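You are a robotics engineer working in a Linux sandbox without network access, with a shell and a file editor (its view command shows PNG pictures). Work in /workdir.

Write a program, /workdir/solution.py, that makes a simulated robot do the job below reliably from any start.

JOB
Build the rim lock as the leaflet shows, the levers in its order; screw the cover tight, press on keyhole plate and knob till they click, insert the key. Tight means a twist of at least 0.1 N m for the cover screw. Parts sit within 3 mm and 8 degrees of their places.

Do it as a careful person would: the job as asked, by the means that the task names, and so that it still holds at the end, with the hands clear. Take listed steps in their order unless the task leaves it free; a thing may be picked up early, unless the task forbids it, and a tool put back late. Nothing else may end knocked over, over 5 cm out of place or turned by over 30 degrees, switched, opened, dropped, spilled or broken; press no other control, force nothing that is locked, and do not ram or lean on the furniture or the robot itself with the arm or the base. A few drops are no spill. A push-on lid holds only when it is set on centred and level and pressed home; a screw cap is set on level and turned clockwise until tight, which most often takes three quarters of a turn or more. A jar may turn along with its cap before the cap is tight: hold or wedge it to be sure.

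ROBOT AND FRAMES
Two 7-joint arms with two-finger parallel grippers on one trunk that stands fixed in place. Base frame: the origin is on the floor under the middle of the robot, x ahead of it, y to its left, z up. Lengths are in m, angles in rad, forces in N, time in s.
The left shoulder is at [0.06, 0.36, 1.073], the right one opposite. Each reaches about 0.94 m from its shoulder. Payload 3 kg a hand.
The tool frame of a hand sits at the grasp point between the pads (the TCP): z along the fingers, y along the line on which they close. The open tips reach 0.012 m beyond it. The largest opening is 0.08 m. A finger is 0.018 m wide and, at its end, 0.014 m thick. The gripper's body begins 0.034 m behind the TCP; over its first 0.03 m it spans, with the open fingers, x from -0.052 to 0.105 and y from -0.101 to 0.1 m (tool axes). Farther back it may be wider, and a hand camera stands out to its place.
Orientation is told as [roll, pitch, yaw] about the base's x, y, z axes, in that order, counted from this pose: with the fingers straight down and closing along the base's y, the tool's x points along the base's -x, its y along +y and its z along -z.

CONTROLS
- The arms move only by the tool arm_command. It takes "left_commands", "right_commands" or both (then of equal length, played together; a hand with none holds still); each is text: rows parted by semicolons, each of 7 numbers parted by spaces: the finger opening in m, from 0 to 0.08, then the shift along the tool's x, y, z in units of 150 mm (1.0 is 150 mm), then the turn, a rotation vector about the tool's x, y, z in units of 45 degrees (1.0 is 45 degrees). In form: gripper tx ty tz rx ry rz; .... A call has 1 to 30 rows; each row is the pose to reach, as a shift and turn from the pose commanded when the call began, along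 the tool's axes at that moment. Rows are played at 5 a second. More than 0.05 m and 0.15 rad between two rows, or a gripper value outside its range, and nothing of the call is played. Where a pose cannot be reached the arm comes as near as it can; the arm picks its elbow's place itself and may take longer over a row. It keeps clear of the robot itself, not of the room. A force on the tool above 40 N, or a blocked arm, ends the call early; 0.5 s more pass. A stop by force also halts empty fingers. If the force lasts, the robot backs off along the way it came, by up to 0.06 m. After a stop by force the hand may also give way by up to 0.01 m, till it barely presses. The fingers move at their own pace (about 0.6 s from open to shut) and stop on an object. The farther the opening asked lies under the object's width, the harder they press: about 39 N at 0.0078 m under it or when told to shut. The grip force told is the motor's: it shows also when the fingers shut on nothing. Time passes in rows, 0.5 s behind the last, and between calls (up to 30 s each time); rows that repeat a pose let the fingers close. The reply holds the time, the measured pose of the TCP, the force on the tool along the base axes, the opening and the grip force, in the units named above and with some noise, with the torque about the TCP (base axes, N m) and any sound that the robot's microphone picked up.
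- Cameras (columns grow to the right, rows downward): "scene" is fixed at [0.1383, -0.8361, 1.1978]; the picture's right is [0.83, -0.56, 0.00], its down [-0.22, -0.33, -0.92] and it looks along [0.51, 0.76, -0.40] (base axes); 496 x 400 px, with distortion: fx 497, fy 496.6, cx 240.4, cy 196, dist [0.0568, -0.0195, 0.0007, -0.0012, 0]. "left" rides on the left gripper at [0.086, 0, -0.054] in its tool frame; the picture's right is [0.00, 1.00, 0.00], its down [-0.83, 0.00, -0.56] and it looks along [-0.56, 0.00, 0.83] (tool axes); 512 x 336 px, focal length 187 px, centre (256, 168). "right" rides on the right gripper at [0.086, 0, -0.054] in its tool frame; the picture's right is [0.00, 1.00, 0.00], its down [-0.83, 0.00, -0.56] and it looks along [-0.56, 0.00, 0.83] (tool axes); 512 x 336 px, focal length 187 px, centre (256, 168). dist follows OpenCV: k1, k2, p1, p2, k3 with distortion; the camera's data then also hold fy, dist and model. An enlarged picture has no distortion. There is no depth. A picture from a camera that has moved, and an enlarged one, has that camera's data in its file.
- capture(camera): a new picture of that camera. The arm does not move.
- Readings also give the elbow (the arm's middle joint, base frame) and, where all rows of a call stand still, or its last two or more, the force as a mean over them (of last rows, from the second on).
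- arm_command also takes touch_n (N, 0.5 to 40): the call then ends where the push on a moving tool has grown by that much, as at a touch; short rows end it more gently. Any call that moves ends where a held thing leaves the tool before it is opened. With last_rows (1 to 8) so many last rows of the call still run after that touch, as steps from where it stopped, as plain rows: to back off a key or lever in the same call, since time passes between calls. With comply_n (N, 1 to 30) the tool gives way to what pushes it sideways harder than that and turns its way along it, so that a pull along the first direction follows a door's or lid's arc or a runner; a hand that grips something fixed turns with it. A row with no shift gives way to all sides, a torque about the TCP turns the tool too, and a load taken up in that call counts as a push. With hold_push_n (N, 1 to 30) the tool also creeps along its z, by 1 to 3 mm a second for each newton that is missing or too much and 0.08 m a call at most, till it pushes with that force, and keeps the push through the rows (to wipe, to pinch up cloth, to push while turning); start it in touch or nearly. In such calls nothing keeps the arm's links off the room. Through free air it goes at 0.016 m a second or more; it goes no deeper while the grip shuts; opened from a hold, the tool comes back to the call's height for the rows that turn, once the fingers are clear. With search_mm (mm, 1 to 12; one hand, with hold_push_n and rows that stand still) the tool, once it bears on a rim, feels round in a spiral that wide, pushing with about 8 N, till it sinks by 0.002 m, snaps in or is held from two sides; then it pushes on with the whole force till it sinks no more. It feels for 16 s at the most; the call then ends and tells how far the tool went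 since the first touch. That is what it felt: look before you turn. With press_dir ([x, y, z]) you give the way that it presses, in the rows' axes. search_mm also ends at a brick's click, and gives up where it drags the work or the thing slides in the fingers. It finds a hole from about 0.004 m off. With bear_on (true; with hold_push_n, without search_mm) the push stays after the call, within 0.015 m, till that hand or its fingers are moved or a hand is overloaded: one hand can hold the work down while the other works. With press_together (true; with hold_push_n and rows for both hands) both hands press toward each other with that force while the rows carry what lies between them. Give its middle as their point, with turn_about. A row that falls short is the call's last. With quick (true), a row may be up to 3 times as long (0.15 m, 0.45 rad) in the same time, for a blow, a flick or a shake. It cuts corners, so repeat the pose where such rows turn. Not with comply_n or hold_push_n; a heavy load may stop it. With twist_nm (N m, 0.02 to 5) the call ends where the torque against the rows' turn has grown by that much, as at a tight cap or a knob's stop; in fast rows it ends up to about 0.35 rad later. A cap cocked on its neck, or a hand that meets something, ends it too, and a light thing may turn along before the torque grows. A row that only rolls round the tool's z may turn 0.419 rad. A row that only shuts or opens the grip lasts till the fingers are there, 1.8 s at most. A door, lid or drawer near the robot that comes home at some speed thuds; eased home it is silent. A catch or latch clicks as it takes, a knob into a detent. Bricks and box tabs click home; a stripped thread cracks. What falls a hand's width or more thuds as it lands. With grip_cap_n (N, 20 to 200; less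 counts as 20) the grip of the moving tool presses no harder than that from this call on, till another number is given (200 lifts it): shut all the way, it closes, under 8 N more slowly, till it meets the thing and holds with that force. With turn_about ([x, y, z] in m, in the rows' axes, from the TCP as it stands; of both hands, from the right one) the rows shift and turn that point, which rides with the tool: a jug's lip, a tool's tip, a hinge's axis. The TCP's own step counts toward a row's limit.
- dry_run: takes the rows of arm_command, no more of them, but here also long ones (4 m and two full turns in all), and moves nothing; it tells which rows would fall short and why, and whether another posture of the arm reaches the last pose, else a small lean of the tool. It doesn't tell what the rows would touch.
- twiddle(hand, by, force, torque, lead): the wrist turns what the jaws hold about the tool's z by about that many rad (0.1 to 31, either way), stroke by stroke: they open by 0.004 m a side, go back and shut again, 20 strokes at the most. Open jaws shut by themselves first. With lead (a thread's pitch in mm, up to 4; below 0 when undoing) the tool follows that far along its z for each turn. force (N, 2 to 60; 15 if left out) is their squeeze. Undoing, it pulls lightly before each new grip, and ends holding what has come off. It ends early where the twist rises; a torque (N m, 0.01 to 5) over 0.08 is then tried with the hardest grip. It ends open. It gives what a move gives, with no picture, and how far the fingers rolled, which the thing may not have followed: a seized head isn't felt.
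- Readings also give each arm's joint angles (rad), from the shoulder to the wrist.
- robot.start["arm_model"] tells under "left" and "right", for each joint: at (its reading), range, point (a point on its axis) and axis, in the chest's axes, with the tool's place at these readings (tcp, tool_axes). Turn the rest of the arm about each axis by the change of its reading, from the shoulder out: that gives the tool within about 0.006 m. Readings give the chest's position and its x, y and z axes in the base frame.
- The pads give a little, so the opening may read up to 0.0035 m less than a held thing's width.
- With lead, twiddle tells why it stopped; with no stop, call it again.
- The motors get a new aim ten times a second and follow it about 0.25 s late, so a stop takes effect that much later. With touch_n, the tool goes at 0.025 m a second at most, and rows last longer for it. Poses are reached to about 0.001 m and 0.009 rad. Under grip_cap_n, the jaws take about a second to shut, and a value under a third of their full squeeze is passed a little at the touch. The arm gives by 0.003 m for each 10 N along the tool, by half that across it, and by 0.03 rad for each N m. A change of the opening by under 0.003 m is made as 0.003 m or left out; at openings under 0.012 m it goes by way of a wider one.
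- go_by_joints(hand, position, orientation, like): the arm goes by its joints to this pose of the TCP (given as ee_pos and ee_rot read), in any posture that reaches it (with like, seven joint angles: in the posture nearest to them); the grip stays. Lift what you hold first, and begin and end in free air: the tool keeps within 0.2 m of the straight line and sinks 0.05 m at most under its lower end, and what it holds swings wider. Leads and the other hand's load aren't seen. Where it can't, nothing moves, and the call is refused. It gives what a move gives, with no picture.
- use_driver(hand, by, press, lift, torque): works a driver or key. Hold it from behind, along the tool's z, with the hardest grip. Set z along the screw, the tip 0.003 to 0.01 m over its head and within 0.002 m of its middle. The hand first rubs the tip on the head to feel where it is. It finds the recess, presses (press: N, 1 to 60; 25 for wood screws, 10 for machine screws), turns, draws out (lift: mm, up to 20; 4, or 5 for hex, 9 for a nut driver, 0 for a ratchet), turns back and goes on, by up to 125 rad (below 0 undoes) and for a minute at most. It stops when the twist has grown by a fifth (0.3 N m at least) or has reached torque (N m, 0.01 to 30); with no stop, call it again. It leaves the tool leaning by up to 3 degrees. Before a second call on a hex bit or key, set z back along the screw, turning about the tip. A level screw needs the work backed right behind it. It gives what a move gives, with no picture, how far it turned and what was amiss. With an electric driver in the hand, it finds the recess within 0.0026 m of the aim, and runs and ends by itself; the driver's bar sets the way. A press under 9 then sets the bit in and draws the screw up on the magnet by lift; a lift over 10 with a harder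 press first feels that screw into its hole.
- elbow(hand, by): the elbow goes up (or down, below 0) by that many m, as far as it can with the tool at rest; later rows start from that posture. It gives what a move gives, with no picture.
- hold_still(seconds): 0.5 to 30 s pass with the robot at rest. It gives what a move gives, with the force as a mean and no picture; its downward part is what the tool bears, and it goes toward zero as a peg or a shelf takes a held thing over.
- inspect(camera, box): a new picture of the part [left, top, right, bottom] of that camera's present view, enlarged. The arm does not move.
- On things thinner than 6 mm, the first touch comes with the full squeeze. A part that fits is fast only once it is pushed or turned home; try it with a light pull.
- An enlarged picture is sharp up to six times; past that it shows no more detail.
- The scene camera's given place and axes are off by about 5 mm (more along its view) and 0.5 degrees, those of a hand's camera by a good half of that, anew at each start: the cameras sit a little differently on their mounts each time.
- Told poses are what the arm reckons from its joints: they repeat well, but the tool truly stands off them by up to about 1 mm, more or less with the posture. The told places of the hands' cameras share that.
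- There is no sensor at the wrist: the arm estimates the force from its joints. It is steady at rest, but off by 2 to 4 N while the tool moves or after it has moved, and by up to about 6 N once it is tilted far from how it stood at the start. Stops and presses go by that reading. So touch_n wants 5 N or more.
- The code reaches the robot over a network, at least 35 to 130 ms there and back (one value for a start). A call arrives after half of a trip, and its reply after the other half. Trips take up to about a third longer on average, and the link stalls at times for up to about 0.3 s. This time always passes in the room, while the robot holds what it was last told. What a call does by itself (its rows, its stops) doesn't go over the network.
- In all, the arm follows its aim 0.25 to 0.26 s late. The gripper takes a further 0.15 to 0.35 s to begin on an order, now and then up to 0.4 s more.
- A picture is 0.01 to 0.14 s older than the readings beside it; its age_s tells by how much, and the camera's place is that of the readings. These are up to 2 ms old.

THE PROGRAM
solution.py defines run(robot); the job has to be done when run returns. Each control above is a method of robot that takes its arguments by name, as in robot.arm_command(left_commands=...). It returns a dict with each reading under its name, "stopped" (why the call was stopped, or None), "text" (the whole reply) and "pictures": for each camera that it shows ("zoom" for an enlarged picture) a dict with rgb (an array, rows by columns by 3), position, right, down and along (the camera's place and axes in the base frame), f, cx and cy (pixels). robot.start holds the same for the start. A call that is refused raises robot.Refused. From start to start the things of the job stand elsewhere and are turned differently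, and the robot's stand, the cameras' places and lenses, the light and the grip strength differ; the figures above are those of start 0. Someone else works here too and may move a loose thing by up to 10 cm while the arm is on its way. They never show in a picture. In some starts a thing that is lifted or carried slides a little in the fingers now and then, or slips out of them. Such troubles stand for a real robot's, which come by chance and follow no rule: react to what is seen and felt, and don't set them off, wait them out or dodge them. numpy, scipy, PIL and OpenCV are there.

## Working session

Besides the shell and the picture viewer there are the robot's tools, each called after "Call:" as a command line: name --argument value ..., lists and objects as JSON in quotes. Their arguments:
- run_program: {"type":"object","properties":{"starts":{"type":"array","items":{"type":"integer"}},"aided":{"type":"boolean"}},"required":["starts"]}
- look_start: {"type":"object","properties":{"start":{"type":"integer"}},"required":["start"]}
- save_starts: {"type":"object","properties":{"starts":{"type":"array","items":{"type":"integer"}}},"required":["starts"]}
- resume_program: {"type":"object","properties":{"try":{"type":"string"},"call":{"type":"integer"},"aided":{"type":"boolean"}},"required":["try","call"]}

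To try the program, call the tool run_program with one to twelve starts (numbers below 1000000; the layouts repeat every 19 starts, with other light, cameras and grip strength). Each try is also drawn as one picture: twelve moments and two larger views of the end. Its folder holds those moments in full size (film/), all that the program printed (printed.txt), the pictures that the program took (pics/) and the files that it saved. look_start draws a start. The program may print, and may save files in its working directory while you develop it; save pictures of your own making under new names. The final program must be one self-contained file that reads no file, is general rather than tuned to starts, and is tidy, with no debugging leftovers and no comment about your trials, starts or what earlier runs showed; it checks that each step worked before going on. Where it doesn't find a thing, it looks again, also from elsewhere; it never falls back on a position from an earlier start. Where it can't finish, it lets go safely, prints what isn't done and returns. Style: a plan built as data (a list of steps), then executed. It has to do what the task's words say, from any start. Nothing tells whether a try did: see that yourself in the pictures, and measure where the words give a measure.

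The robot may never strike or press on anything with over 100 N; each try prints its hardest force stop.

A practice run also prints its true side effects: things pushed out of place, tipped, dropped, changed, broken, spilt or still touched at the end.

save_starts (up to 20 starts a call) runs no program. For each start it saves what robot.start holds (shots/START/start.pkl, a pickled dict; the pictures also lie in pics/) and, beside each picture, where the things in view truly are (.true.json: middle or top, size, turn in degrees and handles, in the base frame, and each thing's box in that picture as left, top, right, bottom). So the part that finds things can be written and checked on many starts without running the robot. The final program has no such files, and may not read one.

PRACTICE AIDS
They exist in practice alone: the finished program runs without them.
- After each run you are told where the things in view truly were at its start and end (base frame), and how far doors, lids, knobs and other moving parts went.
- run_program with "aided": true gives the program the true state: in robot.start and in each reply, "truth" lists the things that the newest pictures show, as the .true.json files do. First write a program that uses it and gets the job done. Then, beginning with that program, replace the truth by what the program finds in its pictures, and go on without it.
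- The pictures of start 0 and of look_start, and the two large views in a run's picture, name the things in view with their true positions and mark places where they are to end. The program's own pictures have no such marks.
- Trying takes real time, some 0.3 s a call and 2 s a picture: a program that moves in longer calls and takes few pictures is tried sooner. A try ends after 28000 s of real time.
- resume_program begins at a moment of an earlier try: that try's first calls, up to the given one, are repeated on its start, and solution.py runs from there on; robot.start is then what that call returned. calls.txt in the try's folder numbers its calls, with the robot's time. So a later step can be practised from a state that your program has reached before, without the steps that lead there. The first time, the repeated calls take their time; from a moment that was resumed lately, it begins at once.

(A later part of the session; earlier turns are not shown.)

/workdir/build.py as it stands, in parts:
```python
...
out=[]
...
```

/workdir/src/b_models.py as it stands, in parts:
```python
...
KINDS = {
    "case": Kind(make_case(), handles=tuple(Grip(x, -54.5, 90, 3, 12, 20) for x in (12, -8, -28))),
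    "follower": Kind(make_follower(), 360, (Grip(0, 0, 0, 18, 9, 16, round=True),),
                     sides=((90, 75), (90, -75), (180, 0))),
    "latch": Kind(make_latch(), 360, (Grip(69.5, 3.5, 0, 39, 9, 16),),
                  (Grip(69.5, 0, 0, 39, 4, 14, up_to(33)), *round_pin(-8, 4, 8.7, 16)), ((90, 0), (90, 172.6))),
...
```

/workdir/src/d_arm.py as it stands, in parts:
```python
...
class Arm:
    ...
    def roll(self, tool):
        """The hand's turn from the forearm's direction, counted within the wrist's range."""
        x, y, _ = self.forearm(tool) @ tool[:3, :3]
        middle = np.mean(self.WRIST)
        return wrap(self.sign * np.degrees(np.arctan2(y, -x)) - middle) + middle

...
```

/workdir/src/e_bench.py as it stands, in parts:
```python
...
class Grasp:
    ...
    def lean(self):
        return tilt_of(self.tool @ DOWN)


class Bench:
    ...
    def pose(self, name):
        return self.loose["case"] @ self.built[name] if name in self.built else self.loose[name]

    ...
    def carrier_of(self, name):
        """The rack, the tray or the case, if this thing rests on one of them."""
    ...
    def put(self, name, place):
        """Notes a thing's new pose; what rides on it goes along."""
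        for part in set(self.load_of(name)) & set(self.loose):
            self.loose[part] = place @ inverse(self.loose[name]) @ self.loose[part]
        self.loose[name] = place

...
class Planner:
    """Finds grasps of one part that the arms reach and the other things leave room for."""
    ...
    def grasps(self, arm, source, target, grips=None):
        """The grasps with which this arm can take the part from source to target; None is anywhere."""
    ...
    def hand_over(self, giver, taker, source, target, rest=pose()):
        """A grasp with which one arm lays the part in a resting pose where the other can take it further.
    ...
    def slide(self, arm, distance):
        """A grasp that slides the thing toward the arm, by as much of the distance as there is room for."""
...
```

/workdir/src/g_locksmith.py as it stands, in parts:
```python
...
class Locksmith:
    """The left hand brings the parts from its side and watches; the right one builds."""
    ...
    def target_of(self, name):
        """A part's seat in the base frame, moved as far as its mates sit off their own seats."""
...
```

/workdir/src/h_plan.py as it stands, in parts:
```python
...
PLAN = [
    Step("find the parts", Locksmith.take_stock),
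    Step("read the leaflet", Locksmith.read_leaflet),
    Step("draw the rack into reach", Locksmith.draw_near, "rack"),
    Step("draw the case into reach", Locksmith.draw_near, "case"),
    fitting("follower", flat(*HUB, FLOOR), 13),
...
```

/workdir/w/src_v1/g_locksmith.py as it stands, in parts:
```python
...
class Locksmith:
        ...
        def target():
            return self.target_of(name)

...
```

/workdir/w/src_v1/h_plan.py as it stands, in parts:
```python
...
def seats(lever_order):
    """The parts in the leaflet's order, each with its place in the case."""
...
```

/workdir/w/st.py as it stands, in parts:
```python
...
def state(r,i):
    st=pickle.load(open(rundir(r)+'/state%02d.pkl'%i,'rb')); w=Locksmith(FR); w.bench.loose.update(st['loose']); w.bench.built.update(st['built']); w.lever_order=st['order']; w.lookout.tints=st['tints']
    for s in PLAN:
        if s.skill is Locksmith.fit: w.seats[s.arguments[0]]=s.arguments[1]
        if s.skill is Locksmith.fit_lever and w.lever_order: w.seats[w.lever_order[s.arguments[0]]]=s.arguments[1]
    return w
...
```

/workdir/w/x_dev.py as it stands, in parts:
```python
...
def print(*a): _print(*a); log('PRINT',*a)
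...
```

```bash
cd /workdir; sed -n 1,290p src/g_locksmith.py
```

```text
from f_lookout import *

# ----------------------------------------------------------------------------
# The skills
# ----------------------------------------------------------------------------


@dataclass
class Seat:
    """Where a part belongs in the case.

    It has to be lined up from `entry` mm above, and is home when it bears less than `slack` mm
    above. `mates` are points of fitted parts, as (name, point), that it follows. A part that
    would hide the case is held `aside` by that many mm for the cameras. One that might stay on
    the rim of its hole unnoticed is given a `wiggle`.
    """
    pose: np.ndarray
    entry: float
    slack: float = 3.0
    mates: tuple = ()
    aside: float = 0.0
    snaps: bool = False
    wiggle: bool = False


class Locksmith:
    """The left hand brings the parts from its side and watches; the right one builds."""

    CRUISE = TABLE + 110
    COMFORT, MOST_SLIDE = 780.0, 44.0
    FAR_POINTS = {"rack": (-26, 44, 0), "case": (26, 54, 0)}
    NUDGES = [(0, 0, 0), (0, 0, 0), (1, 0, 0), (0, 1, 0), (-1, 0, 0), (0, -1, 0)]
    SPINS = 9 * [(0, 0, 9)]
    PRESS, TORQUE, TIGHT = 32.0, 0.2, 0.13

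    def __init__(self, robot):
        self.robot, self.bench = robot, Bench()
        self.left, self.right = Arm(robot, "left"), Arm(robot, "right")
        self.lookout = Lookout(self.bench, (self.left, self.right))
        self.seats, self.lever_order, self.clicked = {}, None, set()
        self.holder = self.held = self.grasp = None
        self.stops = 0

    def attempt(self, step):
        """Does a step, going at it afresh after each setback; tells whether it is done."""
        missing, self.stops = None, 0
        for count in range(step.tries):
            try:
                self.make_room()
                if missing:
                    self.find(missing, count)
                step.skill(self, *step.arguments)
                return True
            except (Setback, self.robot.Refused) as setback:
                print(f"{step.label}: {setback}")
                missing = getattr(setback, "missing", None)
        return False

    def stand_back(self):
        """Puts down what is held and takes both hands clear of the work."""
        for action in (self.make_room, self.put_back, lambda: self.held and self.let_go(8),
                       lambda: self.park(self.left), lambda: self.park(self.right)):
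            try:
                action()
            except (Setback, self.robot.Refused) as setback:
                print(f"while standing back: {setback}")

    # -- getting about

    def other(self, arm):
        return self.left if arm is self.right else self.right

    def carry(self, arm, *targets, **options):
        """Moves an arm; a part that it holds goes along."""
        done = arm.move(*targets, **options)
        self.note_hold()
        return done

    def note_hold(self):
        """Notes where the held part is, or about where it has fallen."""
        if not self.held:
            return
        name, arm, grasp = self.held, self.holder, self.grasp
        place = arm.pose @ inverse(grasp.tool)
        if arm.width > 1.5 and "left the tool" not in arm.text:
            self.bench.loose[name] = place
            return
        self.holder = self.held = None
        fall = Relief(self.bench.bodies(name), 0.5).clearance(apply(place, KINDS[name].shape.points))
        self.bench.loose[name] = next((end for end in (grasp.source, grasp.target) if apart(end, place) < 8),
                                      lifted(place, -fall))
        near = apart(grasp.target, place) < 8
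        raise Setback(f"the {name} slipped out of the {arm.side} hand", None if near else name)

    def travel(self, arm, goal, opening=None):
        """Goes to the goal over all that is in the way, and feels its way down among the things.

        A part is carried no higher than needed. The fingers take the opening before they come down.
        """
        points = np.vstack([finger_points(arm.width)[::6], PALM_SKIN[::3]])
        start, height, without = arm.aim, max(arm.aim[2, 3], goal[2, 3]), []
        if arm is self.holder:
            points = np.vstack([points, apply(inverse(self.grasp.tool), KINDS[self.held].shape.points[::3])])
            without = [self.held]
        elif apart(start, goal) > 40:
            height = max(height, self.CRUISE)
        relief = Relief(self.bench.bodies(*without), 8.0)
        ends = [lifted(end, height - end[2, 3]) for end in (start, goal)]
        path = [ends[0], *arm.way(*ends, 6.0, 3.0)]
        rise = max(0.0, 9 + 15 * min(self.stops, 3) - min(relief.clearance(apply(tool, points)) for tool in path))
        first, last = (arm.within_reach(lifted(end, rise)) for end in ends)
        over = lifted(goal, np.clip(self.CRUISE - goal[2, 3], 0, last[2, 3] - goal[2, 3]))
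        free = self.carry(arm, first, first, last, last, over)
        if free and opening is not None:
            arm.set_opening(opening)
        if free and over[2, 3] > goal[2, 3] + 0.1:
            free = self.carry(arm, goal, step=5, touch_n=12)
        if not free:
            self.stops += 1
            raise Setback(f"the {arm.side} arm was stopped on its way")

    def park(self, arm):
        goal = flat(580, 430 * arm.sign, 930) @ DOWN
        if np.abs(arm.aim - goal).max() > 3:
            self.travel(arm, goal)

    def make_room(self):
        """Parks an arm that was in the other one's way."""
        for arm in (self.right, self.left):
            if "other arm" in arm.text:
                arm.text = ""
                self.park(self.other(arm))

    def give_way(self, arm, place, distance):
        if apart(arm.aim, place) < distance:
            self.park(arm)

    def watch(self, place):
        """Puts the left camera where it sees this place from the side, under the right hand."""
        goal = flat(*place[:2, 3], 850, -50) @ shift(x=-240 - 30 * min(self.stops, 2)) @ turn("y", -20) @ DOWN
        if np.abs(self.left.aim - goal).max() > 15:
            self.travel(self.left, goal)
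        self.left.set_opening(80)

    # -- finding things

    def take_stock(self):
        for arm in (self.left, self.right):
            arm.opening = 80.0
            arm.move(lifted(arm.aim, max(0, 1040 - arm.aim[2, 3])), flat(680, 235 * arm.sign, 1040) @ DOWN)
        for arm in (self.left, self.right):
            viewpoints = [flat(x, y * arm.sign, z, yaw * arm.sign) @ DOWN for x, y, z, yaw in
                          ((680, 235, 1040, 0), (700, 300, 1000, -35), (720, 200, 1060, 25), (620, 260, 960, 0))]
            if not any(arm.move(viewpoint) and arm.calibrate() for viewpoint in viewpoints):
                raise Setback(f"the {arm.side} camera does not show its fingers clearly")
            if not any(arm.move(viewpoint) and self.lookout.survey(arm) for viewpoint in viewpoints):
                raise Setback(f"not all parts were found on the {arm.side}")

    def read_leaflet(self):
        arm = self.right
        self.left.move(flat(620, 330, 1000) @ DOWN)
        for x, y, z, pitch in ((720, -70, 1090, 30), (740, 0, 1060, 40), (740, -180, 1040, 40)):
            arm.move(flat(x, y, z) @ turn("y", -pitch) @ DOWN)
            self.lever_order = self.lookout.read_leaflet(arm)
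            if self.lever_order:
                return
        raise Setback("the leaflet could not be read")

    def circle(self, arm, point, height, back, swings):
        """Takes the arm to viewpoints round a point, one after the other."""
        heading = np.degrees(np.arctan2(*(point - arm.shoulder)[1::-1]))
        for swing in swings:
            viewpoint = flat(*point[:2], height, heading + swing) @ shift(x=-back) @ DOWN
            self.travel(arm, arm.within_reach(viewpoint), 80)
            yield

    def find(self, name, count):
        """Searches round a thing's last known place from two sides; the higher the count, the wider."""
        self.put_back()
        shape, last = KINDS[name].shape, self.bench.pose(name)
        middle = apply(last, shape.middle)
        arm = self.left if middle[1] > 60 else self.right
        self.park(self.other(arm))
        reach = 100 + 20 * count + 0.7 * shape.radius
        area = (max(middle[0] - reach, 540), min(middle[0] + reach, 990), middle[1] - reach, middle[1] + reach)
        swings = (45, -15) if count % 2 else (-45, 15)
        pictures = [self.lookout.overview(arm, area)
                    for _ in self.circle(arm, middle, TABLE + 70 + reach, reach - 70, swings)]
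        carrier = self.bench.carrier_of(name)
        for place in self.lookout.spot(pictures, carrier, area)[:1] if carrier else ():
            self.bench.put(carrier, place)
            if apart(last, self.bench.pose(name)) > 5:
                return
        fits = []
        for place in self.lookout.spot(pictures, name, area, self.likely_places(name))[:3]:
            pictures = [arm.look(apply(place, shape.corners), 8)
                        for _ in self.circle(arm, apply(place, shape.middle), self.CRUISE, 10, (-35, 35))]
            fits.append(self.lookout.confirm(pictures, name, place))
            if fits[-1].score > self.lookout.CLEAR:
                break
        best = max(fits, key=lambda fit: fit.score, default=None)
        if best is None or best.share < self.lookout.SEEN:
            raise Setback(f"the {name} was not found", name)
        self.bench.put(name, best.pose)

    def likely_places(self, name):
        """Where a part is if it has dropped back into the rack or into its seat."""
        places = [self.bench.pose("rack") @ RACK_PLACES[name]] if name in RACK_PLACES else []
        return places + ([self.target_of(name)] if name in self.seats else [])

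    # -- taking and leaving things

    def approach(self, arm, name, choose):
        """Comes over a thing and looks at it; gives the grasp chosen for where it lies now."""
        grasp = choose()
        for _ in range(3):
            if grasp is None:
                raise Setback(f"no way to take the {name}", name)
            tool = grasp.source @ grasp.tool
            over = lifted(tool, np.clip(68 + (tool - tool @ MOUNT)[2, 3], 30, 70))
            self.travel(arm, over, max(grasp.opening, 30))
            self.lookout.check(arm, name)
            grasp = choose()
            if grasp and np.abs(to_vector(inverse(over) @ grasp.source @ grasp.tool)[3:]).max() < 0.2:
                return grasp
        raise Setback(f"the {name} does not lie still")

    def take(self, arm, name, choose):
        grasp = self.approach(arm, name, choose)
        tool = grasp.source @ grasp.tool
        arm.opening = grasp.opening
        arm.move(lifted(tool, 30), lifted(tool, 14))
        arm.lower(14 + grasp.grip.sink)
        if arm.pose[2, 3] > tool[2, 3] + max(2, 0.35 * (grasp.grip.level - grasp.grip.tips)):
            arm.move(lifted(tool, 30))
            raise Setback(f"the fingers met something on their way to the {name}", name)
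        arm.set_opening(0)
        if abs(arm.width - grasp.grip.width) > 3.5:
            arm.set_opening(grasp.opening)
            arm.move(lifted(tool, 30))
            raise Setback(f"the fingers did not shut on the {name}", name)
        self.holder, self.held, self.grasp = arm, name, grasp
        grasp.tool = inverse(grasp.source) @ lifted(tool, arm.pose[2, 3] - tool[2, 3])

    def let_go(self, gap):
        """Takes the push off the held part, opens by the gap and rises."""
        arm = self.holder
        self.note_hold()
        self.holder = self.held = None
        if np.linalg.norm((arm.pose - arm.aim)[:3, 3]) > 1.5:
            arm.play([pose(arm.pose[:3, 3], arm.aim[:3, :3])])
        arm.set_opening(arm.width + gap)
        arm.move(lifted(arm.aim, 30), step=8)

    def lay_down(self, place, gap):
        arm, name, tool = self.holder, self.held, place @ self.grasp.tool
        self.travel(arm, lifted(tool, 8))
        arm.lower(8.5)
        if arm.pose[2, 3] > tool[2, 3] + 6.5:
            self.carry(arm, lifted(arm.aim, 10))
            raise Setback(f"the {name} met something as it was laid down")
        self.let_go(gap)
        self.bench.loose[name] = place

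    def put_back(self):
        """Leaves the held part on the bare table if it stands there, else where it was taken."""
        if not self.held:
            return
        arm, grasp, planner = self.holder, self.grasp, Planner(self.bench, self.held)
        self.park(self.other(arm))
        place = None
        if planner.kind.stands and planner.suits(grasp, lifted(pose(), 0.5)):
            place = planner.free_place(arm, grasp, planner.free_places(pose()))
        self.lay_down(grasp.source if place is None else place, grasp.opening - grasp.grip.width)

    def slide(self, arm, name, distance):
        """Draws a thing toward the arm along the table."""
        self.take(arm, name, lambda: Planner(self.bench, name).slide(arm, distance))
        grasp = self.grasp
        arm.move(grasp.target @ inverse(grasp.source) @ arm.aim, step=4)
        self.bench.put(name, arm.pose @ inverse(grasp.tool))
        self.let_go(6)

    def draw_near(self, name):
        """Slides the rack or the case till its farthest place is in easy reach of the right hand."""
        distance = apart(self.bench.pose(name) @ pose(self.FAR_POINTS[name]), pose(self.right.shoulder))
        distance = min(distance - self.COMFORT, self.MOST_SLIDE)
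        if distance > 8 and Planner(self.bench, name).slide(self.right, distance):
            self.park(self.left)
            self.slide(self.right, name, distance)
```

```bash
cd /workdir; sed -n 290,540p src/g_locksmith.py; cat src/h_plan.py
```

```text
            self.slide(self.right, name, distance)

    def turn_up(self, name):
        """Stands a toppled part upright on the table, or else lays it so that the right hand can right it."""
        for rest, arm in product(KINDS[name].rests(), (self.right, self.left)):
            def choose():
                return Planner(self.bench, name).hand_over(arm, self.right, self.bench.pose(name),
                                                           self.target_of(name), rest)

            if tilt_of(rest) < 135 and choose():
                self.park(self.other(arm))
                self.take(arm, name, choose)
                return self.lay_down(self.grasp.target, 8)
        raise Setback(f"no way to right the {name}", name)

    def fetch(self, name):
        """Gets a part into the right hand, by way of the left one where that is plainer."""
        def direct():
            return next(Planner(self.bench, name).grasps(self.right, self.bench.pose(name), self.target_of(name)), None)

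        def by_left():
            return Planner(self.bench, name).hand_over(self.left, self.right, self.bench.pose(name), self.target_of(name))

        plainest = next(Planner(self.bench, name).grasps(self.right, None, self.target_of(name)), None)
        if plainest is None:
            self.draw_near("case")
            raise Setback(f"no way to put the {name} in its place", "case")
        for _ in range(3):
            if is_toppled(self.bench.pose(name)) and (KINDS[name].stands or direct() is None):
                self.turn_up(name)
        grasp = direct()
        if grasp is None and self.bench.carrier_of(name) == "rack":
            self.draw_near("rack")
        elif grasp is None or grasp.lean() > plainest.lean() + 4 and by_left():
            self.park(self.right)
            if KINDS[name].handles and by_left() is None:
                self.slide(self.left, name, 70)
            self.take(self.left, name, by_left)
            self.lay_down(self.grasp.target, 8)
        self.give_way(self.left, self.bench.pose(name), 300)
        self.take(self.right, name, direct)

    # -- building

    def target_of(self, name):
        """A part's seat in the base frame, moved as far as its mates sit off their own seats."""
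        seat, change = self.seats[name], np.eye(4)
        if seat.mates:
            planned = np.array([apply(self.seats[mate].pose, point) for mate, point in seat.mates])
            actual = np.array([apply(self.bench.built[mate], point) for mate, point in seat.mates])
            a, b = ((points - points.mean(0)) @ (1, 1j, 0) for points in (planned, actual))
            angle = wrap(np.degrees(np.angle(np.vdot(a, b))), 90)
            change = shift(*actual.mean(0)[:2]) @ turn("z", angle) @ shift(*-planned.mean(0)[:2])
        return self.bench.pose("case") @ change @ seat.pose

    def aim_for(self, name):
        """The tool's pose with the held part in its seat."""
        return KINDS[name].nearest(self.target_of(name), self.grasp.target) @ self.grasp.tool

    def hover_for(self, name):
        seat, home = self.seats[name], self.aim_for(name)
        return pose(-seat.aside * upright(home)[:3, 0]) @ lifted(home, seat.entry + 4)

    def note_built(self, name, place):
        """Notes a part's measured place in the case, level and at its seat's height."""
        place = inverse(self.bench.pose("case")) @ place @ shift(z=KINDS[name].height())
        self.bench.loose.pop(name, None)
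        self.bench.built[name] = flat(*place[:2, 3], self.seats[name].pose[2, 3], yaw_of(place))

    def line_up(self, name):
        """Brings the held part over its seat, by what both cameras see of it and of the lock."""
        arm, corners = self.right, KINDS[name].shape.corners
        for _ in range(3):
            views = self.lookout.view_lock((arm, self.left), apply(self.bench.pose(name), corners))
            fit = self.lookout.in_hand(views, name, arm.pose, self.grasp)
            if fit.share < self.lookout.SEEN:
                self.put_back()
                raise Setback(f"the {name} was not in the hand as it was taken")
            self.grasp.tool = inverse(fit.pose) @ arm.pose
            self.note_hold()
            for mate in {mate for mate, _ in self.seats[name].mates}:
                seen = self.lookout.in_lock(views, mate, self.bench.pose(mate), 0.3)
                if seen.share > self.lookout.SEEN:
                    self.note_built(mate, seen.pose)
            goal, points = self.hover_for(name), apply(fit.pose, corners)
            if np.linalg.norm(apply(goal @ inverse(arm.pose), points) - points, axis=1).max() < 4:
                return
            self.carry(arm, goal)

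    def insert(self, name):
        """Lowers the held part into its seat; where it bears too early, looks and tries again."""
        arm, seat = self.right, self.seats[name]
        self.give_way(self.left, self.target_of(name), 210)
        self.travel(arm, self.hover_for(name))
        self.watch(self.target_of(name))
        hides_yaw = KINDS[name].period and not KINDS[name].shows_yaw
        for x, y, spin in self.NUDGES + (self.SPINS if hides_yaw else []):
            self.grasp.tool = turn("z", spin) @ self.grasp.tool
            self.line_up(name)
            home = shift(x, y) @ self.aim_for(name)
            if apart(arm.aim, home) > 8:
                self.carry(arm, lifted(home, seat.entry + 4), step=15)
            arm.settle(lifted(home, seat.entry + 1), 0.25)
            arm.lower(seat.entry + 3)
            if seat.wiggle:
                arm.wiggle()
            self.note_hold()
            if arm.pose[2, 3] < home[2, 3] + seat.slack:
                return
            above = lifted(arm.aim, home[2, 3] + seat.entry + 4 - arm.aim[2, 3])
            self.carry(arm, above, above, self.hover_for(name), step=8)
            if not Planner(self.bench, name).has_room(arm, home, [arm.width], Planner.TIGHT):
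                break
        self.put_back()
        raise Setback(f"the {name} did not go into its place")

    def look_at(self, place, points):
        """Both hands' views of these points at a place in the lock."""
        arm = self.right
        if np.linalg.norm((arm.aim - place)[:3, 3]) > 125:
            self.give_way(self.left, place, 210)
            self.travel(arm, flat(*place[:2, 3], TABLE + 120) @ DOWN)
        self.watch(place)
        return self.lookout.view_lock((arm, self.left), points)

    def sits(self, name):
        """Measures a part that should be in its seat, and notes where it is."""
        kind, place = KINDS[name], self.bench.pose(name)
        self.bench.built[name] = self.seats[name].pose
        try:
            views = self.look_at(place, apply(place, kind.shape.corners))
        finally:
            del self.bench.built[name]
        seat = kind.nearest(self.bench.pose("case") @ self.seats[name].pose, place)
        fit = self.lookout.in_lock(views, name, seat, 1.0)
        if fit.share < self.lookout.SEEN:
            raise Setback(f"the {name} does not show in its place", name)
        middle = pose(kind.shape.middle)
        error = to_vector(inverse(kind.nearest(seat, fit.pose) @ middle) @ fit.pose @ middle)
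        self.bench.loose[name] = fit.pose
        return np.linalg.norm(error[:3]) < 2.7 and np.degrees(np.linalg.norm(error[3:])) < 7

    def seated_tool(self, name):
        """The tool's pose with the held part exactly in its seat, whatever its mates do."""
        seat = self.bench.pose("case") @ self.seats[name].pose
        return KINDS[name].nearest(seat, self.bench.pose(name)) @ self.grasp.tool

    def straighten(self, name):
        """Shifts a part that has clicked home to the middle of its play, without lifting it."""
        arm = self.right
        self.take(arm, name, lambda: next(Planner(self.bench, name).grasps(arm, self.bench.pose(name), None), None))
        arm.move(shift(*(self.seated_tool(name) - arm.pose)[:2, 3]) @ arm.aim, step=1)

    def fit(self, name, seat):
        """Puts a part into the case, unless it has fallen into its seat by itself."""
        self.seats[name], arm = seat, self.right
        if self.held and self.holder is not arm:
            self.put_back()
        if not self.held:
            if np.linalg.norm((self.bench.pose(name) - self.target_of(name))[:3, 3]) < 8 and self.sits(name):
                return self.note_built(name, self.bench.pose(name))
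            (self.straighten if name in self.clicked else self.fetch)(name)
        if name not in self.clicked:
            clicks = arm.clicks
            self.insert(name)
            if seat.snaps and arm.clicks == clicks:
                arm.press(self.seated_tool(name), self.PRESS)
            if seat.snaps and arm.clicks > clicks:
                self.clicked.add(name)
        self.let_go(Planner.RELEASE)
        if not self.sits(name):
            raise Setback(f"the {name} does not sit right")
        self.note_built(name, self.bench.pose(name))

    def fit_lever(self, level, seat):
        self.fit(self.lever_order[level], seat)

    def stand_over(self, name, tips):
        """The handiest upright pose of the right hand over a fitted part, its tips at this height in the case."""
        place = self.bench.pose("case") @ shift(*self.bench.built[name][:2, 3], tips + TIP_REACH)
        tools = [place @ turn("z", yaw) @ DOWN for yaw in range(0, 360, 15)]
        relief = Relief(self.bench.bodies(name), 1.5)
        roomy = [tool for tool in tools if relief.clearance(apply(tool, finger_points(19))) > 0.2]
        return min(roomy or tools, key=self.right.strain)

    def press_home(self, name):
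        """Presses on a part with shut fingers till it clicks, unless it has done so already."""
        if name in self.clicked:
            return
        arm, clicks = self.right, self.right.clicks
        top = self.bench.built[name][2, 3] + KINDS[name].height()
        self.travel(arm, self.stand_over(name, top + 30), 30)
        self.lookout.view_lock([arm], apply(self.bench.pose(name), KINDS[name].shape.corners))
        over = self.stand_over(name, top + 12)
        self.travel(arm, over, 0)
        arm.lower(14)
        arm.press(over, self.PRESS)
        arm.move(lifted(arm.aim, 30), step=8)
        if arm.clicks == clicks:
            raise Setback(f"the {name} did not click")
        self.clicked.add(name)

    def head_gap(self, name):
        """How far a screw's head is known to stand above the cover."""
        return self.bench.built[name][2, 3] + 11 - LID

    def measure_screw(self, name):
        place, seat = self.bench.pose(name), self.bench.built[name]
        views = self.look_at(place, apply(place, SCREW.shape.corners))
        fit = self.lookout.in_lock(views, name, self.bench.pose("case") @ shift(*seat[:2, 3], 19.5), 0.9, 4.5)
        if fit.share < self.lookout.SEEN:
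            self.bench.loose[name] = self.bench.pose("case") @ self.bench.built.pop(name)
            raise Setback(f"the {name} does not show in its place", name)
        self.bench.built[name] = shift(*seat[:2, 3], (inverse(self.bench.pose("case")) @ fit.pose)[2, 3])

    def turn_screw(self, name):
        """Feels for the cover beside a screw and turns the screw from just above it; tells the twist that ended it."""
        arm, tool, twist = self.right, self.stand_over(name, LID), 0.0
        self.give_way(self.left, tool, 350)
        self.travel(arm, lifted(tool, 14), 19)
        arm.lower(17, 5)
        cover = arm.pose[2, 3] - tool[2, 3]
        if cover < 2.5:
            arm.settle(lifted(tool, cover + np.clip(self.head_gap(name) - 3.3, 0.8, 2.5)), 0.4, 3)
            twist = arm.twiddle(4.9, self.TORQUE)
            arm.set_opening(max(arm.width, 16))
        arm.move(lifted(arm.aim, 30), step=8)
        return twist

    def tighten(self, name):
        """Turns a screw with the fingers till its head is on the cover and has twice stood the twist."""
        if name not in self.bench.built:
            self.fit(name, self.seats[name])
        firm = 0
        for _ in range(7):
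            twist = self.turn_screw(name)
            self.measure_screw(name)
            firm += self.head_gap(name) < 0.7 and twist >= self.TIGHT
            if firm == 2:
                return
        raise Setback(f"the {name} did not get tight")
from g_locksmith import *

# ----------------------------------------------------------------------------
# The plan
# ----------------------------------------------------------------------------


class Step:
    def __init__(self, label, skill, *arguments, tries=8):
        self.label, self.skill, self.arguments, self.tries = label, skill, arguments, tries


def fitting(name, *seat, **options):
    return Step(f"fit the {name}", Locksmith.fit, name, Seat(*seat, **options))


def on(name, *points):
    return tuple((name, point) for point in points)


PLAN = [
    Step("find the parts", Locksmith.take_stock),
    Step("read the leaflet", Locksmith.read_leaflet),
    Step("draw the rack into reach", Locksmith.draw_near, "rack"),
    Step("draw the case into reach", Locksmith.draw_near, "case"),
    fitting("follower", flat(*HUB, FLOOR), 13),
    fitting("latch", flat(0.2, 22, FLOOR), 22),
    fitting("snib", flat(26, 54.5, FLOOR), 22),
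    fitting("spring", flat(-28, 22, FLOOR), 10, slack=2.0),
    fitting("bolt", flat(0.2, -14, FLOOR), 28),
    fitting("link", flat(-28.9, 22, 11.4), 10, mates=on("follower", (0, -16, 17)) + on("latch", (-8, 0, 17))),
    *(Step(f"fit lever {level + 1}", Locksmith.fit_lever, level, Seat(flat(*PIVOT, 6 + 3 * level), 25 - 3 * level))
      for level in range(len(LEVERS))),
    fitting("cover", flat(0, 0, RIM), 7, slack=2.4, aside=45),
    fitting("first screw", flat(*SCREW_POSTS[0], 22.2), 5, slack=1.4, wiggle=True),
    Step("tighten the first screw", Locksmith.tighten, "first screw", tries=3),
    fitting("second screw", flat(*SCREW_POSTS[1], 22.2), 5, slack=1.4, wiggle=True),
    Step("tighten the second screw", Locksmith.tighten, "second screw", tries=3),
    fitting("spindle", flat(*HUB, 3.8), 24, slack=4, mates=on("follower", (-4, 0, 0), (4, 0, 0))),
    fitting("keyhole plate", flat(*KEYWAY, LID), 4.5, slack=2.4, snaps=True,
            mates=on("cover", (1, -38, 0), (19, -38, 0))),
    Step("press the keyhole plate till it clicks", Locksmith.press_home, "keyhole plate"),
    fitting("rose", flat(*HUB, LID), 27, mates=on("spindle", (0, 0, 50))),
    fitting("key", flat(*KEYWAY, 1), 33, slack=4, mates=on("keyhole plate", (0, 0, 6))),
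    fitting("knob", flat(*HUB, 36.8), 17.5, slack=5.5, snaps=True, mates=on("spindle", (-4, 0, 50), (4, 0, 50))),
    Step("press the knob till it clicks", Locksmith.press_home, "knob"),
]


def run(robot):
    locksmith, steps = Locksmith(robot), list(PLAN)
    while steps and locksmith.attempt(steps[0]):
        steps.pop(0)
    locksmith.stand_back()
    print("Not done: " + "; ".join(step.label for step in steps) if steps else "The rim lock is built.")
```

```bash
cd /workdir; cat dev.py build.py w/x_dev.py w/st.py w/ev.sh w/lg.sh w/ed.py; ls runs | tail -40
```

```text
#!/usr/bin/env python3
"""usage: dev.py STOP [try step] [extra.py]: builds a dev solution.py; prints the call to resume at"""
import sys,pickle,zlib,base64,subprocess,glob
a=sys.argv[1:]; sk=[x[5:] for x in a if x.startswith('skip=')]; a=[x for x in a if not x.startswith('skip=')]; SK=[i for r in (sk[0].split(',') if sk else []) for i in range(int(r.split('-')[0]),int(r.split('-')[-1])+1)]; extra=[x for x in a if x.endswith('.py')]; a=[x for x in a if x not in extra]; st=''
if len(a)>1:
    raw=open(glob.glob(f'/workdir/runs/{a[1]}*')[0]+'/state%02d.pkl'%int(a[2]),'rb').read(); st=base64.b64encode(zlib.compress(raw)).decode(); print('resume',glob.glob(f'/workdir/runs/{a[1]}*')[0].split('/')[-1],'call',pickle.loads(raw)['n'])
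open('/workdir/w/x_cfg.py','w').write(f'STOP={a[0]}\nSKIP={SK}\nKEEP=True\nSTATE="{st}"\n')
subprocess.run(['python3','/workdir/build.py','/workdir/w/x_cfg.py','/workdir/w/x_dev.py',*extra])
#!/usr/bin/env python3
"""usage: build.py [extra dev files...]  -> solution.py"""
import sys,glob,re
out=[]
for f in sorted(glob.glob('/workdir/src/[a-z]_*.py'))+sys.argv[1:]:
    s=open(f).read()
    s=re.sub(r'^from [a-z]_\w+ import \*\n','',s,flags=re.M)
    out.append(s.strip('\n')+'\n')
open('/workdir/solution.py','w').write('\n\n'.join(out))
compile(open('/workdir/solution.py').read(),'solution.py','exec')
print(sum(o.count('\n') for o in out),'lines')
import pickle,time,base64,zlib,re,sys
np.set_printoptions(suppress=True,linewidth=200,precision=2)
LOG=open('log.txt','w'); T0=time.time(); SPENT={}
_print=print
def log(*a): _print(*a,file=LOG,flush=True)
TN={'case':'rim lock case','bolt':'dead bolt','latch':'bevelled latch','follower':'brass follower','cover':'black lock cover','rose':'brass rose','spring':'latch spring','link':'copper link','snib':'snib slide','spindle':'square spindle','key':'long door key'}
class Counting:
    def __init__(s,r,n): s.r,s.n,s.start,s.truth,s.t=r,n,r.start,{},0; s.Refused=r.Refused
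    def __getattr__(s,k):
        f=getattr(s.r,k)
        def g(**kw):
            t0=time.time(); o=f(**kw); s.n+=1; SPENT[k]=SPENT.get(k,0)+time.time()-t0
            tr=o.get('truth') or []
            for t in (tr.get('things',[]) if isinstance(tr,dict) else tr):
                p=s.truth.get(t['name']); s.truth[t['name']]=t
                if p is None or np.abs(np.subtract(p['centre'],t['centre'])).max()>.0025 or abs(wrap(p['yaw']-t['yaw']))>3 or abs(p['tilt']-t['tilt'])>3: log('    TRUE',t['name'],np.array(t['centre'])*1e3,t['yaw'],t['tilt'])
            if k not in('inspect','capture'):
                h='left' if 'left_commands' in kw or kw.get('hand')=='left' else 'right'; s.t=o.get('t',0)
                extra=[l for l in o['text'].split('\n') if not re.match(r'(t:|(left|right)_(ee|wrist|moment|grip|grasp|joint|elbow)|chest|\w+ joints allow)',l)]
                log('  #%d %s %s rows=%d %s p=%s w=%.1f F=%s t=%.0f %s'%(s.n,k[:7],h[0],kw.get(h+'_commands','').count(';')+1,{a:b for a,b in kw.items() if 'commands' not in a} or '',np.array(o[h+'_ee_pos'])*1e3,o[h+'_gripper_width']*1e3,np.array(o[h+'_wrist_force']).round(1),s.t,' | '.join(extra)[:400]))
                if k=='twiddle': log('   stopped=',o['stopped'],[q for q in o if not q.startswith(('left_','right_'))],o['right_moment'])
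            return o
        return g
NF=[0]; _bf=best_fit
def kname(s): return next((n for n,k in KINDS.items() if k.shape is s),'closed' if s is CLOSED_CASE.shape else 'PALM' if s is PALM else 'FINGER')
def best_fit(pictures,shape,guesses,doubt,**o):
    f=_bf(pictures,shape,guesses,doubt,**o); name=kname(shape).split()[-1]; NF[0]+=1
    d=to_vector(inverse(guesses[0])@f.pose); who=sys._getframe(1).f_code.co_name
    if who=='follow': who=sys._getframe(2).f_code.co_name
    if who=='in_lock': who=sys._getframe(3).f_code.co_name
    log('  fit%d %s %s p=%s yaw %.1f tilt %.1f share %.2f n %d d0=%s %s'%(NF[0],who,name,f.pose[:3,3],yaw_of(f.pose),tilt_of(f.pose),f.share,f.count,d[:3],np.degrees(d[3:])))
    if KEEP and (who!='view_lock' or f.share<.6): pickle.dump(dict(name=name,pics=[dict(rgb=cv2.imencode('.jpg',p.rgb,[1,95,cv2.IMWRITE_JPEG_SAMPLING_FACTOR,cv2.IMWRITE_JPEG_SAMPLING_FACTOR_444])[1],f=p.focal,c=p.centre,camera=p.camera,blockers=[(kname(s),T) for s,T in p.blockers]) for p in pictures],guesses=guesses,doubt=doubt,o=o,pose=f.pose),open('fit%03d.pkl'%NF[0],'wb'))
    return f
def snapshot(w,i):
    st=dict(i=i,n=w.robot.n,loose=w.bench.loose,built=w.bench.built,order=w.lever_order,tints=w.lookout.tints,clicked=w.clicked,arms=[{k:getattr(a,k) for k in('aim','opening','correction','offset')} for a in(w.left,w.right)])
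    pickle.dump(st,open('state%02d.pkl'%i,'wb'))
def restore(w,st):
    fix=lambda D:{k:from_vector(to_vector(v)) for k,v in D.items()}
    w.bench.loose.update(fix(st['loose'])); w.bench.built.update(fix(st['built'])); w.lever_order=st['order']; w.lookout.tints=st.get('tints',{}); w.clicked=st.get('clicked',set())
    w.right.read(w.robot.hold_still(seconds=0.5)); o=w.robot.hold_still(seconds=0.5)
    for a,d in zip((w.left,w.right),st['arms']): a.__dict__.update(d); a.read(o); np.abs(a.aim-a.pose).max()>2 and (print("REPLAY OFF",(a.aim-a.pose)[:3,3]),setattr(a,'aim',a.pose))
    for s in PLAN:
        if s.skill is Locksmith.fit: w.seats[s.arguments[0]]=s.arguments[1]
        if s.skill is Locksmith.fit_lever and w.lever_order: w.seats[w.lever_order[s.arguments[0]]]=s.arguments[1]
def print(*a): _print(*a); log('PRINT',*a)
def run(robot):
    st=pickle.loads(zlib.decompress(base64.b64decode(STATE))) if STATE else None
    w=Locksmith(Counting(robot,st['n'] if st else 0))
    if st: restore(w,st)
    log('BEGIN',time.strftime('%H:%M:%S')); fails=0
    for i in range(st['i'] if st else 0,min(STOP,len(PLAN))):
        if i in SKIP: continue
        log('STEP',i,PLAN[i].label,'real',round(time.time()-T0),'cpu',round(time.process_time()),{k:round(v) for k,v in SPENT.items()})
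        try: ok=w.attempt(PLAN[i])
        except Exception: import traceback; print('CRASH',traceback.format_exc()[-500:]); ok=False
        if not ok:
            print('FAILED',i); fails+=1
            if i<2 or fails>1: break
            try: w.put_back()
            except Setback as e: print(e)
        snapshot(w,i+1)
    if 'after' in globals(): after(w)
    w.stand_back(); log('END',time.strftime('%H:%M:%S'),{k:round(v) for k,v in SPENT.items()})
    _print('end',time.strftime('%H:%M'),round(time.time()-T0),'s')
from dev import *
class FR: start={f'{s}_{k}':v for s in('left','right') for k,v in dict(ee_rot=[0,0,0],ee_pos=[.6,0,1],gripper_width=.08,wrist_force=[0,0,0]).items()}; Refused=RuntimeError
def state(r,i):
    st=pickle.load(open(rundir(r)+'/state%02d.pkl'%i,'rb')); w=Locksmith(FR); w.bench.loose.update(st['loose']); w.bench.built.update(st['built']); w.lever_order=st['order']; w.lookout.tints=st['tints']
    for s in PLAN:
        if s.skill is Locksmith.fit: w.seats[s.arguments[0]]=s.arguments[1]
        if s.skill is Locksmith.fit_lever and w.lever_order: w.seats[w.lever_order[s.arguments[0]]]=s.arguments[1]
    return w
def top(b,k=0.75,extra=(),label=''):
    r=Relief(b.bodies()+list(extra),0.0); h=r.heights[int(80/r.cell):int(530/r.cell),int(170/r.cell):int(1200/r.cell)]*r.STEP
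    im=cv2.applyColorMap(np.clip(np.sqrt(h)*28,0,255).astype(np.uint8),cv2.COLORMAP_TURBO)[::-1,::-1]
    im=cv2.resize(im,None,fx=k*r.cell,fy=k*r.cell,interpolation=cv2.INTER_AREA); cv2.putText(im,label,(4,16),0,.55,(255,255,255),1); return im
if __name__=='__main__':
    T=[top(state(a.split(':')[0],int(a.split(':')[1])).bench,label=a) for a in sys.argv[1:]]
    show(pad([pad(T[i:i+2],1) for i in range(0,len(T),2)],0),1560)
#!/bin/bash
# usage: ev.sh try from [to]: events only
W=${W:-150} /workdir/w/lg.sh $1 $2 $3 | sed -E 's/ (left|right)_mean force: \[[^]]*\]( \|)?//g; s/ real [0-9]+ cpu.*//' | grep -v -E '^ #[0-9]+ [lr] r[0-9]+ p=[^=]*w=[^=]*F=[^=]*t=[0-9]+ ?(left_mean.*|right_mean.*)?$' | awk '!/ (view_lock|spot) /{print; next} {for(i=1;i<NF;i++) if($i=="share"){ if(($2=="spot"&&$(i+1)>0.33)||($2=="view_lock"&&$(i+1)<0.5)) print}}' | grep -v -E "${X:-^$}"
#!/bin/bash
# usage: lg.sh try from_step [to_step]: compact log
awk -v a=$2 -v b=${3:-$2} '/^STEP/{on=($2>=a&&$2<=b)} on' /workdir/runs/$1*/log.txt | sed -E "s/arm_com //; s/ +/ /g; s/\[ /[/g; s/ \]/]/g; s/\{'touch_n': ([0-9]+)(.0)?\}/T\1/; s/stopped in row ([0-9]+) \((\w+) hand\): the force on the tool changed by as much as was asked[^|]*/TOUCH@\1/; s/rows=/r/" | sed -E "s/ (left|right)_mean force: \[[^]]*\]( \|)?//g" | sed -E "s/ ?stops so far: [0-9]+, the hardest at [0-9]+ N( \|)?//" | cut -c1-${W:-170}
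def sub(f,*pairs):
    f='/workdir/src/'+f; s=open(f).read()
    for a,b in pairs:
        assert s.count(a)==1,(f,s.count(a),a)
        s=s.replace(a,b)
    open(f,'w').write(s)
def between(f,a,b,new):
    f='/workdir/src/'+f; s=open(f).read(); i=s.index(a); j=s.index(b,i) if b else len(s); open(f,'w').write(s[:i]+new+s[j:])
005_start0
006_start0
007_start0
008_start0
010_start0
011_start0
012_start0
013_start0
014_start0
015_start0
016_start0
017_start0
018_start0
019_start0
020_start0
021_start0
022_start0
023_start0
024_start0
025_start0
026_start0
027_start0
028_start0
029_start0
030_start20
030_start21
030_start22
030_start23
031_start24
031_start25
031_start26
031_start27
031_start28
031_start29
031_start30
031_start31
031_start32
031_start33
031_start34
031_start35
```

```bash
cd /workdir; cat w/dev.py | head -60; ls w; ls runs/031_start24 | head -20; ls runs/031_start24 | grep state; cat > w/t_plan4.py <<'E'
from st import *
import time,glob
def dry(w,name,verbose=True):
    P=lambda:Planner(w.bench,name); b=w.bench; out=[]
    t0=time.process_time()
    direct=lambda:next(P().grasps(w.right,b.pose(name),w.target_of(name)),None)
    by_left=lambda:P().hand_over(w.left,w.right,b.pose(name),w.target_of(name))
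    pl=next(P().grasps(w.right,None,w.target_of(name)),None)
    if pl is None: return name+':NOPLACE'
    g=direct()
    if g is None and b.carrier_of(name)=='rack': return name+':RACKFAR'
    if g is None or g.lean()>pl.lean()+4 and by_left():
        if KINDS[name].handles and by_left() is None:
            s=P().slide(w.left,70)
            if s is None: return name+':NOSLIDE'
            b.put(name,s.target); out.append('S')
        h=by_left()
        if h is None: return name+':NOHAND'
        out.append('H%.0f'%h.lean()); b.loose[name]=h.target; g=direct()
        if g is None: return name+':NODIRECT'
    out.append('%.0f/%.0f'%(g.lean(),w.right.roll(g.target@g.tool)))
    return name.split()[0][:4]+':'+','.join(out)+('(%.0fs)'%(time.process_time()-t0) if time.process_time()-t0>4 else '')
for d in sys.argv[1:]:
    w=state(d,4); res=[]
    for s in PLAN[4:]:
        if s.skill is Locksmith.fit: name=s.arguments[0]
        elif s.skill is Locksmith.fit_lever: name=w.lever_order[s.arguments[0]]
        else: continue
        res.append(dry(w,name)); w.bench.loose.pop(name); w.bench.built[name]=w.seats[name].pose
    print(d,' '.join(res),flush=True)
E
cd w; time python3 t_plan4.py 031_start24 031_start29
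```

```text
import sys,pickle,json,glob,time; sys.path.insert(0,'/workdir/src')
from h_plan import *
np.set_printoptions(suppress=True,linewidth=170,precision=2)
def pad(L,ax):
    m=max(i.shape[1-ax] for i in L)
    return np.concatenate([np.pad(i,[(0,m-i.shape[0]) if ax==1 else (0,0),(0,m-i.shape[1]) if ax==0 else (0,0),(0,0)]) for i in L],ax)
def show(im,w=1500,name='v'):
    k=min(1,w/im.shape[1],1400/im.shape[0]); cv2.imwrite(f'/workdir/w/{name}.png',cv2.resize(im,None,fx=k,fy=k,interpolation=cv2.INTER_AREA))
def bgr(p): return np.ascontiguousarray((255*(p.rgb[:,:,::-1]/255.)**0.75).astype(np.uint8))
def load(d):
    T=d['told']; p=Picture(dict(rgb=d['rgb'],f=d['f'],cx=d['c'][0]+.5,cy=d['c'][1]+.5,position=T[:3,3]/1000,right=T[:3,0],down=T[:3,1],along=T[:3,2]),d['D'])
    p.tool=p.told@inverse(MOUNT); p.blockers=fingers_at(p.tool,d['width']); return p
def draw(p,sh,O,im=None,col=(0,0,255)):
    if im is None: im=bgr(p)
    for q in p.project(apply(O,p.edges_of(sh,O)[0])): cv2.circle(im,tuple((q*8).round().astype(int)),6,col,-1,cv2.LINE_AA,3)
    return im
def truth(s):
    d={}
    for f in glob.glob(f'/workdir/shots/{s%19}/pics/*.true.json'):
        for t in json.load(open(f))['things']: d[t['name']]=t
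    return d
def loadfit(r,n):
    d=pickle.load(open(rundir(r)+'/fit%03d.pkl'%n,'rb')); P=[]
    for q in d['pics']:
        T=q['camera']; p=Picture(dict(rgb=cv2.imdecode(q['rgb'],1),f=q['f'],cx=q['c'][0]+.5,cy=q['c'][1]+.5,position=T[:3,3]/1000,right=T[:3,0],down=T[:3,1],along=T[:3,2]))
        p.blockers=[({'PALM':PALM,'FINGER':FINGER,'closed':CLOSED_CASE.shape}.get(n) or KINDS[n].shape,T) for n,T in q['blockers']]; P.append(p)
    return P,d
def rundir(r):
    r=str(r); return glob.glob(f'/workdir/runs/{r}_*')[0] if '_' not in r and len(r)==3 else glob.glob(f'/workdir/runs/{r}*')[0]
def shape_of(n): return CLOSED_CASE.shape if n=='closed' else next(k.shape for m,k in KINDS.items() if m.endswith(n))
big.py
case.pkl
dev.py
ed.py
ev.sh
explore_007.py
fing.pkl
fits.py
geo_old.py
leafposes.pkl
lg.sh
lib0.py
m_case.py
m_case0.py
m_fing.py
m_left.png
m_left.py
m_right.png
m_right.py
m_scene.png
mod.py
montage.py
ortho.py
refit.py
reg.py
src_v1
src_v2
src_v3
st.py
t1.py
t_find.py
t_fit.py
t_gap.py
t_helix.py
t_knob.py
t_leaf.py
t_leafpose.py
t_palm.py
t_plan.py
t_prof.py
t_spr.py
t_spring.py
t_spring2.py
t_spring3.py
t_spring4.py
t_stat.py
t_sweep.py
tune.py
v.png
v2.png
x_cfg.py
x_dev.py
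x_fine.py
x_late.py
x_palm.py
x_screw.py
x_survey.py
x_t1.py
calls.txt
film
film.png
fit001.pkl
fit002.pkl
fit003.pkl
fit004.pkl
fit005.pkl
fit006.pkl
fit007.pkl
fit010.pkl
fit013.pkl
fit014.pkl
fit015.pkl
fit018.pkl
fit021.pkl
fit022.pkl
fit025.pkl
fit028.pkl
fit029.pkl
state01.pkl
state02.pkl
state03.pkl
state04.pkl
state05.pkl
state06.pkl
state07.pkl
state08.pkl
state09.pkl
state10.pkl
state11.pkl
state12.pkl
state13.pkl
state14.pkl
state15.pkl
state16.pkl
state17.pkl
state18.pkl
state19.pkl
state20.pkl
state21.pkl
state22.pkl
state23.pkl
state24.pkl
state25.pkl
state26.pkl
state27.pkl
031_start24 foll:H0,6/152 latc:H0,0/-18 snib:0/70 spri:18/-101 bolt:S,H0,0/-20 link:0/65 red:H0,0/66 yell:H0,0/66 gree:0/66 blue:H0,0/66 whit:H0,0/66 cove:0/66 firs:0/24 seco:0/31 spin:3/153 keyh:0/156 rose:H0,3/153 key:0/-24 knob:3/153
031_start29 foll:H0,12/155 latc:S,H9,0/-14 snib:6/162 spri:18/-100 bolt:H9,0/-15 link:9/74 red:H0,0/70 yell:H0,0/70 gree:0/70 blue:H0,0/70 whit:H0,0/70 cove:0/70 firs:0/28 seco:0/35 spin:9/156 keyh:0/160 rose:H0,9/172 key:0/-20 knob:9/156
real	0m10.616s
user	0m8.970s
sys	0m0.821s
```

```bash
cd /workdir/w; time python3 t_plan4.py 030_start20 030_start21 030_start22 030_start23 031_start25 031_start26 031_start27 031_start28 031_start30 031_start31 031_start32 031_start33 031_start34 031_start35
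```

```text
030_start20 foll:H0,6/145 latc:H0,0/-26 snib:0/62 spri:18/72 bolt:S,H0,0/-27 link:0/58 red:H0,0/58 yell:H0,0/58 gree:0/58 blue:H0,0/58 whit:H0,0/58 cove:0/59 firs:0/31 seco:0/23 spin:3/146 keyh:0/148 rose:H0,3/146 key:0/-32 knob:3/146
030_start21 foll:H0,0/-14 latc:S,H6,0/-5 snib:0/82 spri:18/69 bolt:H9,0/-6 link:0/78 red:3/82 yell:H0,0/79 gree:0/79 blue:H0,3/82 whit:H0,0/79 cove:0/80 firs:0/23 seco:0/29 spin:0/-14 keyh:0/170 rose:H0,0/31 key:0/-10 knob:0/-14
030_start22 foll:H0,3/149 latc:H0,0/-23 snib:0/65 spri:18/74 bolt:S,H6,0/-25 link:0/60 red:H0,0/61 yell:H0,0/61 gree:0/61 blue:H0,3/63 whit:H0,0/61 cove:0/62 firs:0/34 seco:0/26 spin:3/149 keyh:0/151 rose:H0,3/118 key:0/-29 knob:3/149
030_start23 foll:H0,6/157 latc:H0,0/-14 snib:9/-102 spri:18/-98 bolt:H21,0/-15 link:0/69 red:H0,0/70 yell:H0,0/70 gree:0/70 blue:H0,3/72 whit:H0,0/70 cove:0/71 firs:0/28 seco:0/35 spin:6/157 keyh:0/160 rose:H0,6/141 key:0/-20 knob:6/157
031_start25 foll:H0,6/144 latc:H21,0/-27 snib:0/61 spri:18/70 bolt:H6,0/-29 link:0/56 red:H0,0/57 yell:H0,0/57 gree:0/57 blue:H0,3/59 whit:H0,0/57 cove:0/57 firs:0/29 seco:0/37 spin:6/144 keyh:0/146 rose:H0,6/128 key:0/-34 knob:6/144
031_start26 foll:H3,0/-23 latc:H0,0/-15 snib:6/69 spri:18/-98 bolt:H0,0/-17 link:0/67 red:0/68 yell:H0,0/68 gree:0/68 blue:H0,0/68 whit:H0,0/68 cove:0/69 firs:0/27 seco:0/33 spin:0/66 keyh:0/158 rose:H0,0/36 key:0/-22 knob:0/66
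031_start27 foll:H0,3/-25 latc:H12,0/-16 snib:0/72 spri:18/-99 bolt:S,H0,0/-17 link:0/67 red:0/68 yell:H0,0/68 gree:0/68 blue:H0,3/70 whit:H0,0/68 cove:0/69 firs:0/26 seco:0/33 spin:3/155 keyh:0/158 rose:H0,3/125 key:0/-22 knob:3/155
031_start28 foll:H0,0/-28 latc:S,H0,0/-20 snib:0/68 spri:18/-103 bolt:S,H6,0/-22 link:0/63 red:H0,0/63 yell:H0,0/63 gree:0/63 blue:H0,3/66 whit:H0,0/63 cove:0/64 firs:0/36 seco:0/28 spin:0/62 keyh:6/-24 rose:H0,0/32 key:0/-27 knob:0/62
031_start30 foll:H0,0/-16 latc:H0,0/-8 snib:0/79 spri:18/66 bolt:H6,0/-9 link:0/75 red:H0,0/76 yell:H0,0/76 gree:0/76 blue:H0,0/76 whit:H0,0/76 cove:0/77 firs:0/35 seco:0/26 spin:0/74 keyh:0/167 rose:H0,0/29 key:0/-13 knob:0/74
031_start31 foll:H6,3/148 latc:S,H3,0/-23 snib:0/65 spri:18/74 bolt:H12,0/-25 link:0/60 red:H0,0/60 yell:H0,0/60 gree:0/60 blue:H0,3/63 whit:H0,0/60 cove:0/61 firs:0/33 seco:0/25 spin:3/148 keyh:0/150 rose:H0,3/118 key:0/-30 knob:3/148
031_start32 foll:H0,3/-17 latc:H6,0/-8 snib:6/-98 spri:18/-93 bolt:H15,0/-9 link:0/74 red:H0,0/76 yell:H0,0/76 gree:0/76 blue:H0,0/76 whit:H0,0/76 cove:0/76 firs:0/34 seco:0/26 spin:3/163 keyh:0/166 rose:H0,3/117 key:0/-14 knob:3/163
031_start33 foll:H0,9/155 latc:S,H0,0/-15 snib:12/-101 spri:18/-99 bolt:H18,0/-16 link:0/69 red:0/69 yell:H0,0/69 gree:0/69 blue:H0,0/69 whit:H0,0/69 cove:0/70 firs:0/28 seco:0/34 spin:6/156 keyh:0/160 rose:6/24 key:0/-20 knob:6/156
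031_start34 foll:H0,9/136 latc:H6,0/-33 snib:0/55 spri:18/64 bolt:H6,0/-35 link:0/51 red:H0,0/50 yell:H0,0/50 gree:0/50 blue:H0,3/52 whit:H0,0/50 cove:0/51 firs:0/37 seco:0/31 spin:6/138 keyh:0/140 rose:H0,6/138 key:0/-40 knob:6/138
031_start35 foll:H0,0/-20 latc:H15,0/-11 snib:0/76 spri:18/63 bolt:H21,0/-13 link:0/71 red:H0,0/72 yell:H0,0/72 gree:0/72 blue:H0,0/72 whit:H0,0/72 cove:0/73 firs:3/30 seco:0/37 spin:0/70 keyh:0/163 rose:H0,0/25 key:0/-17 knob:0/70
real	0m57.748s
user	0m51.238s
sys	0m3.597s
```

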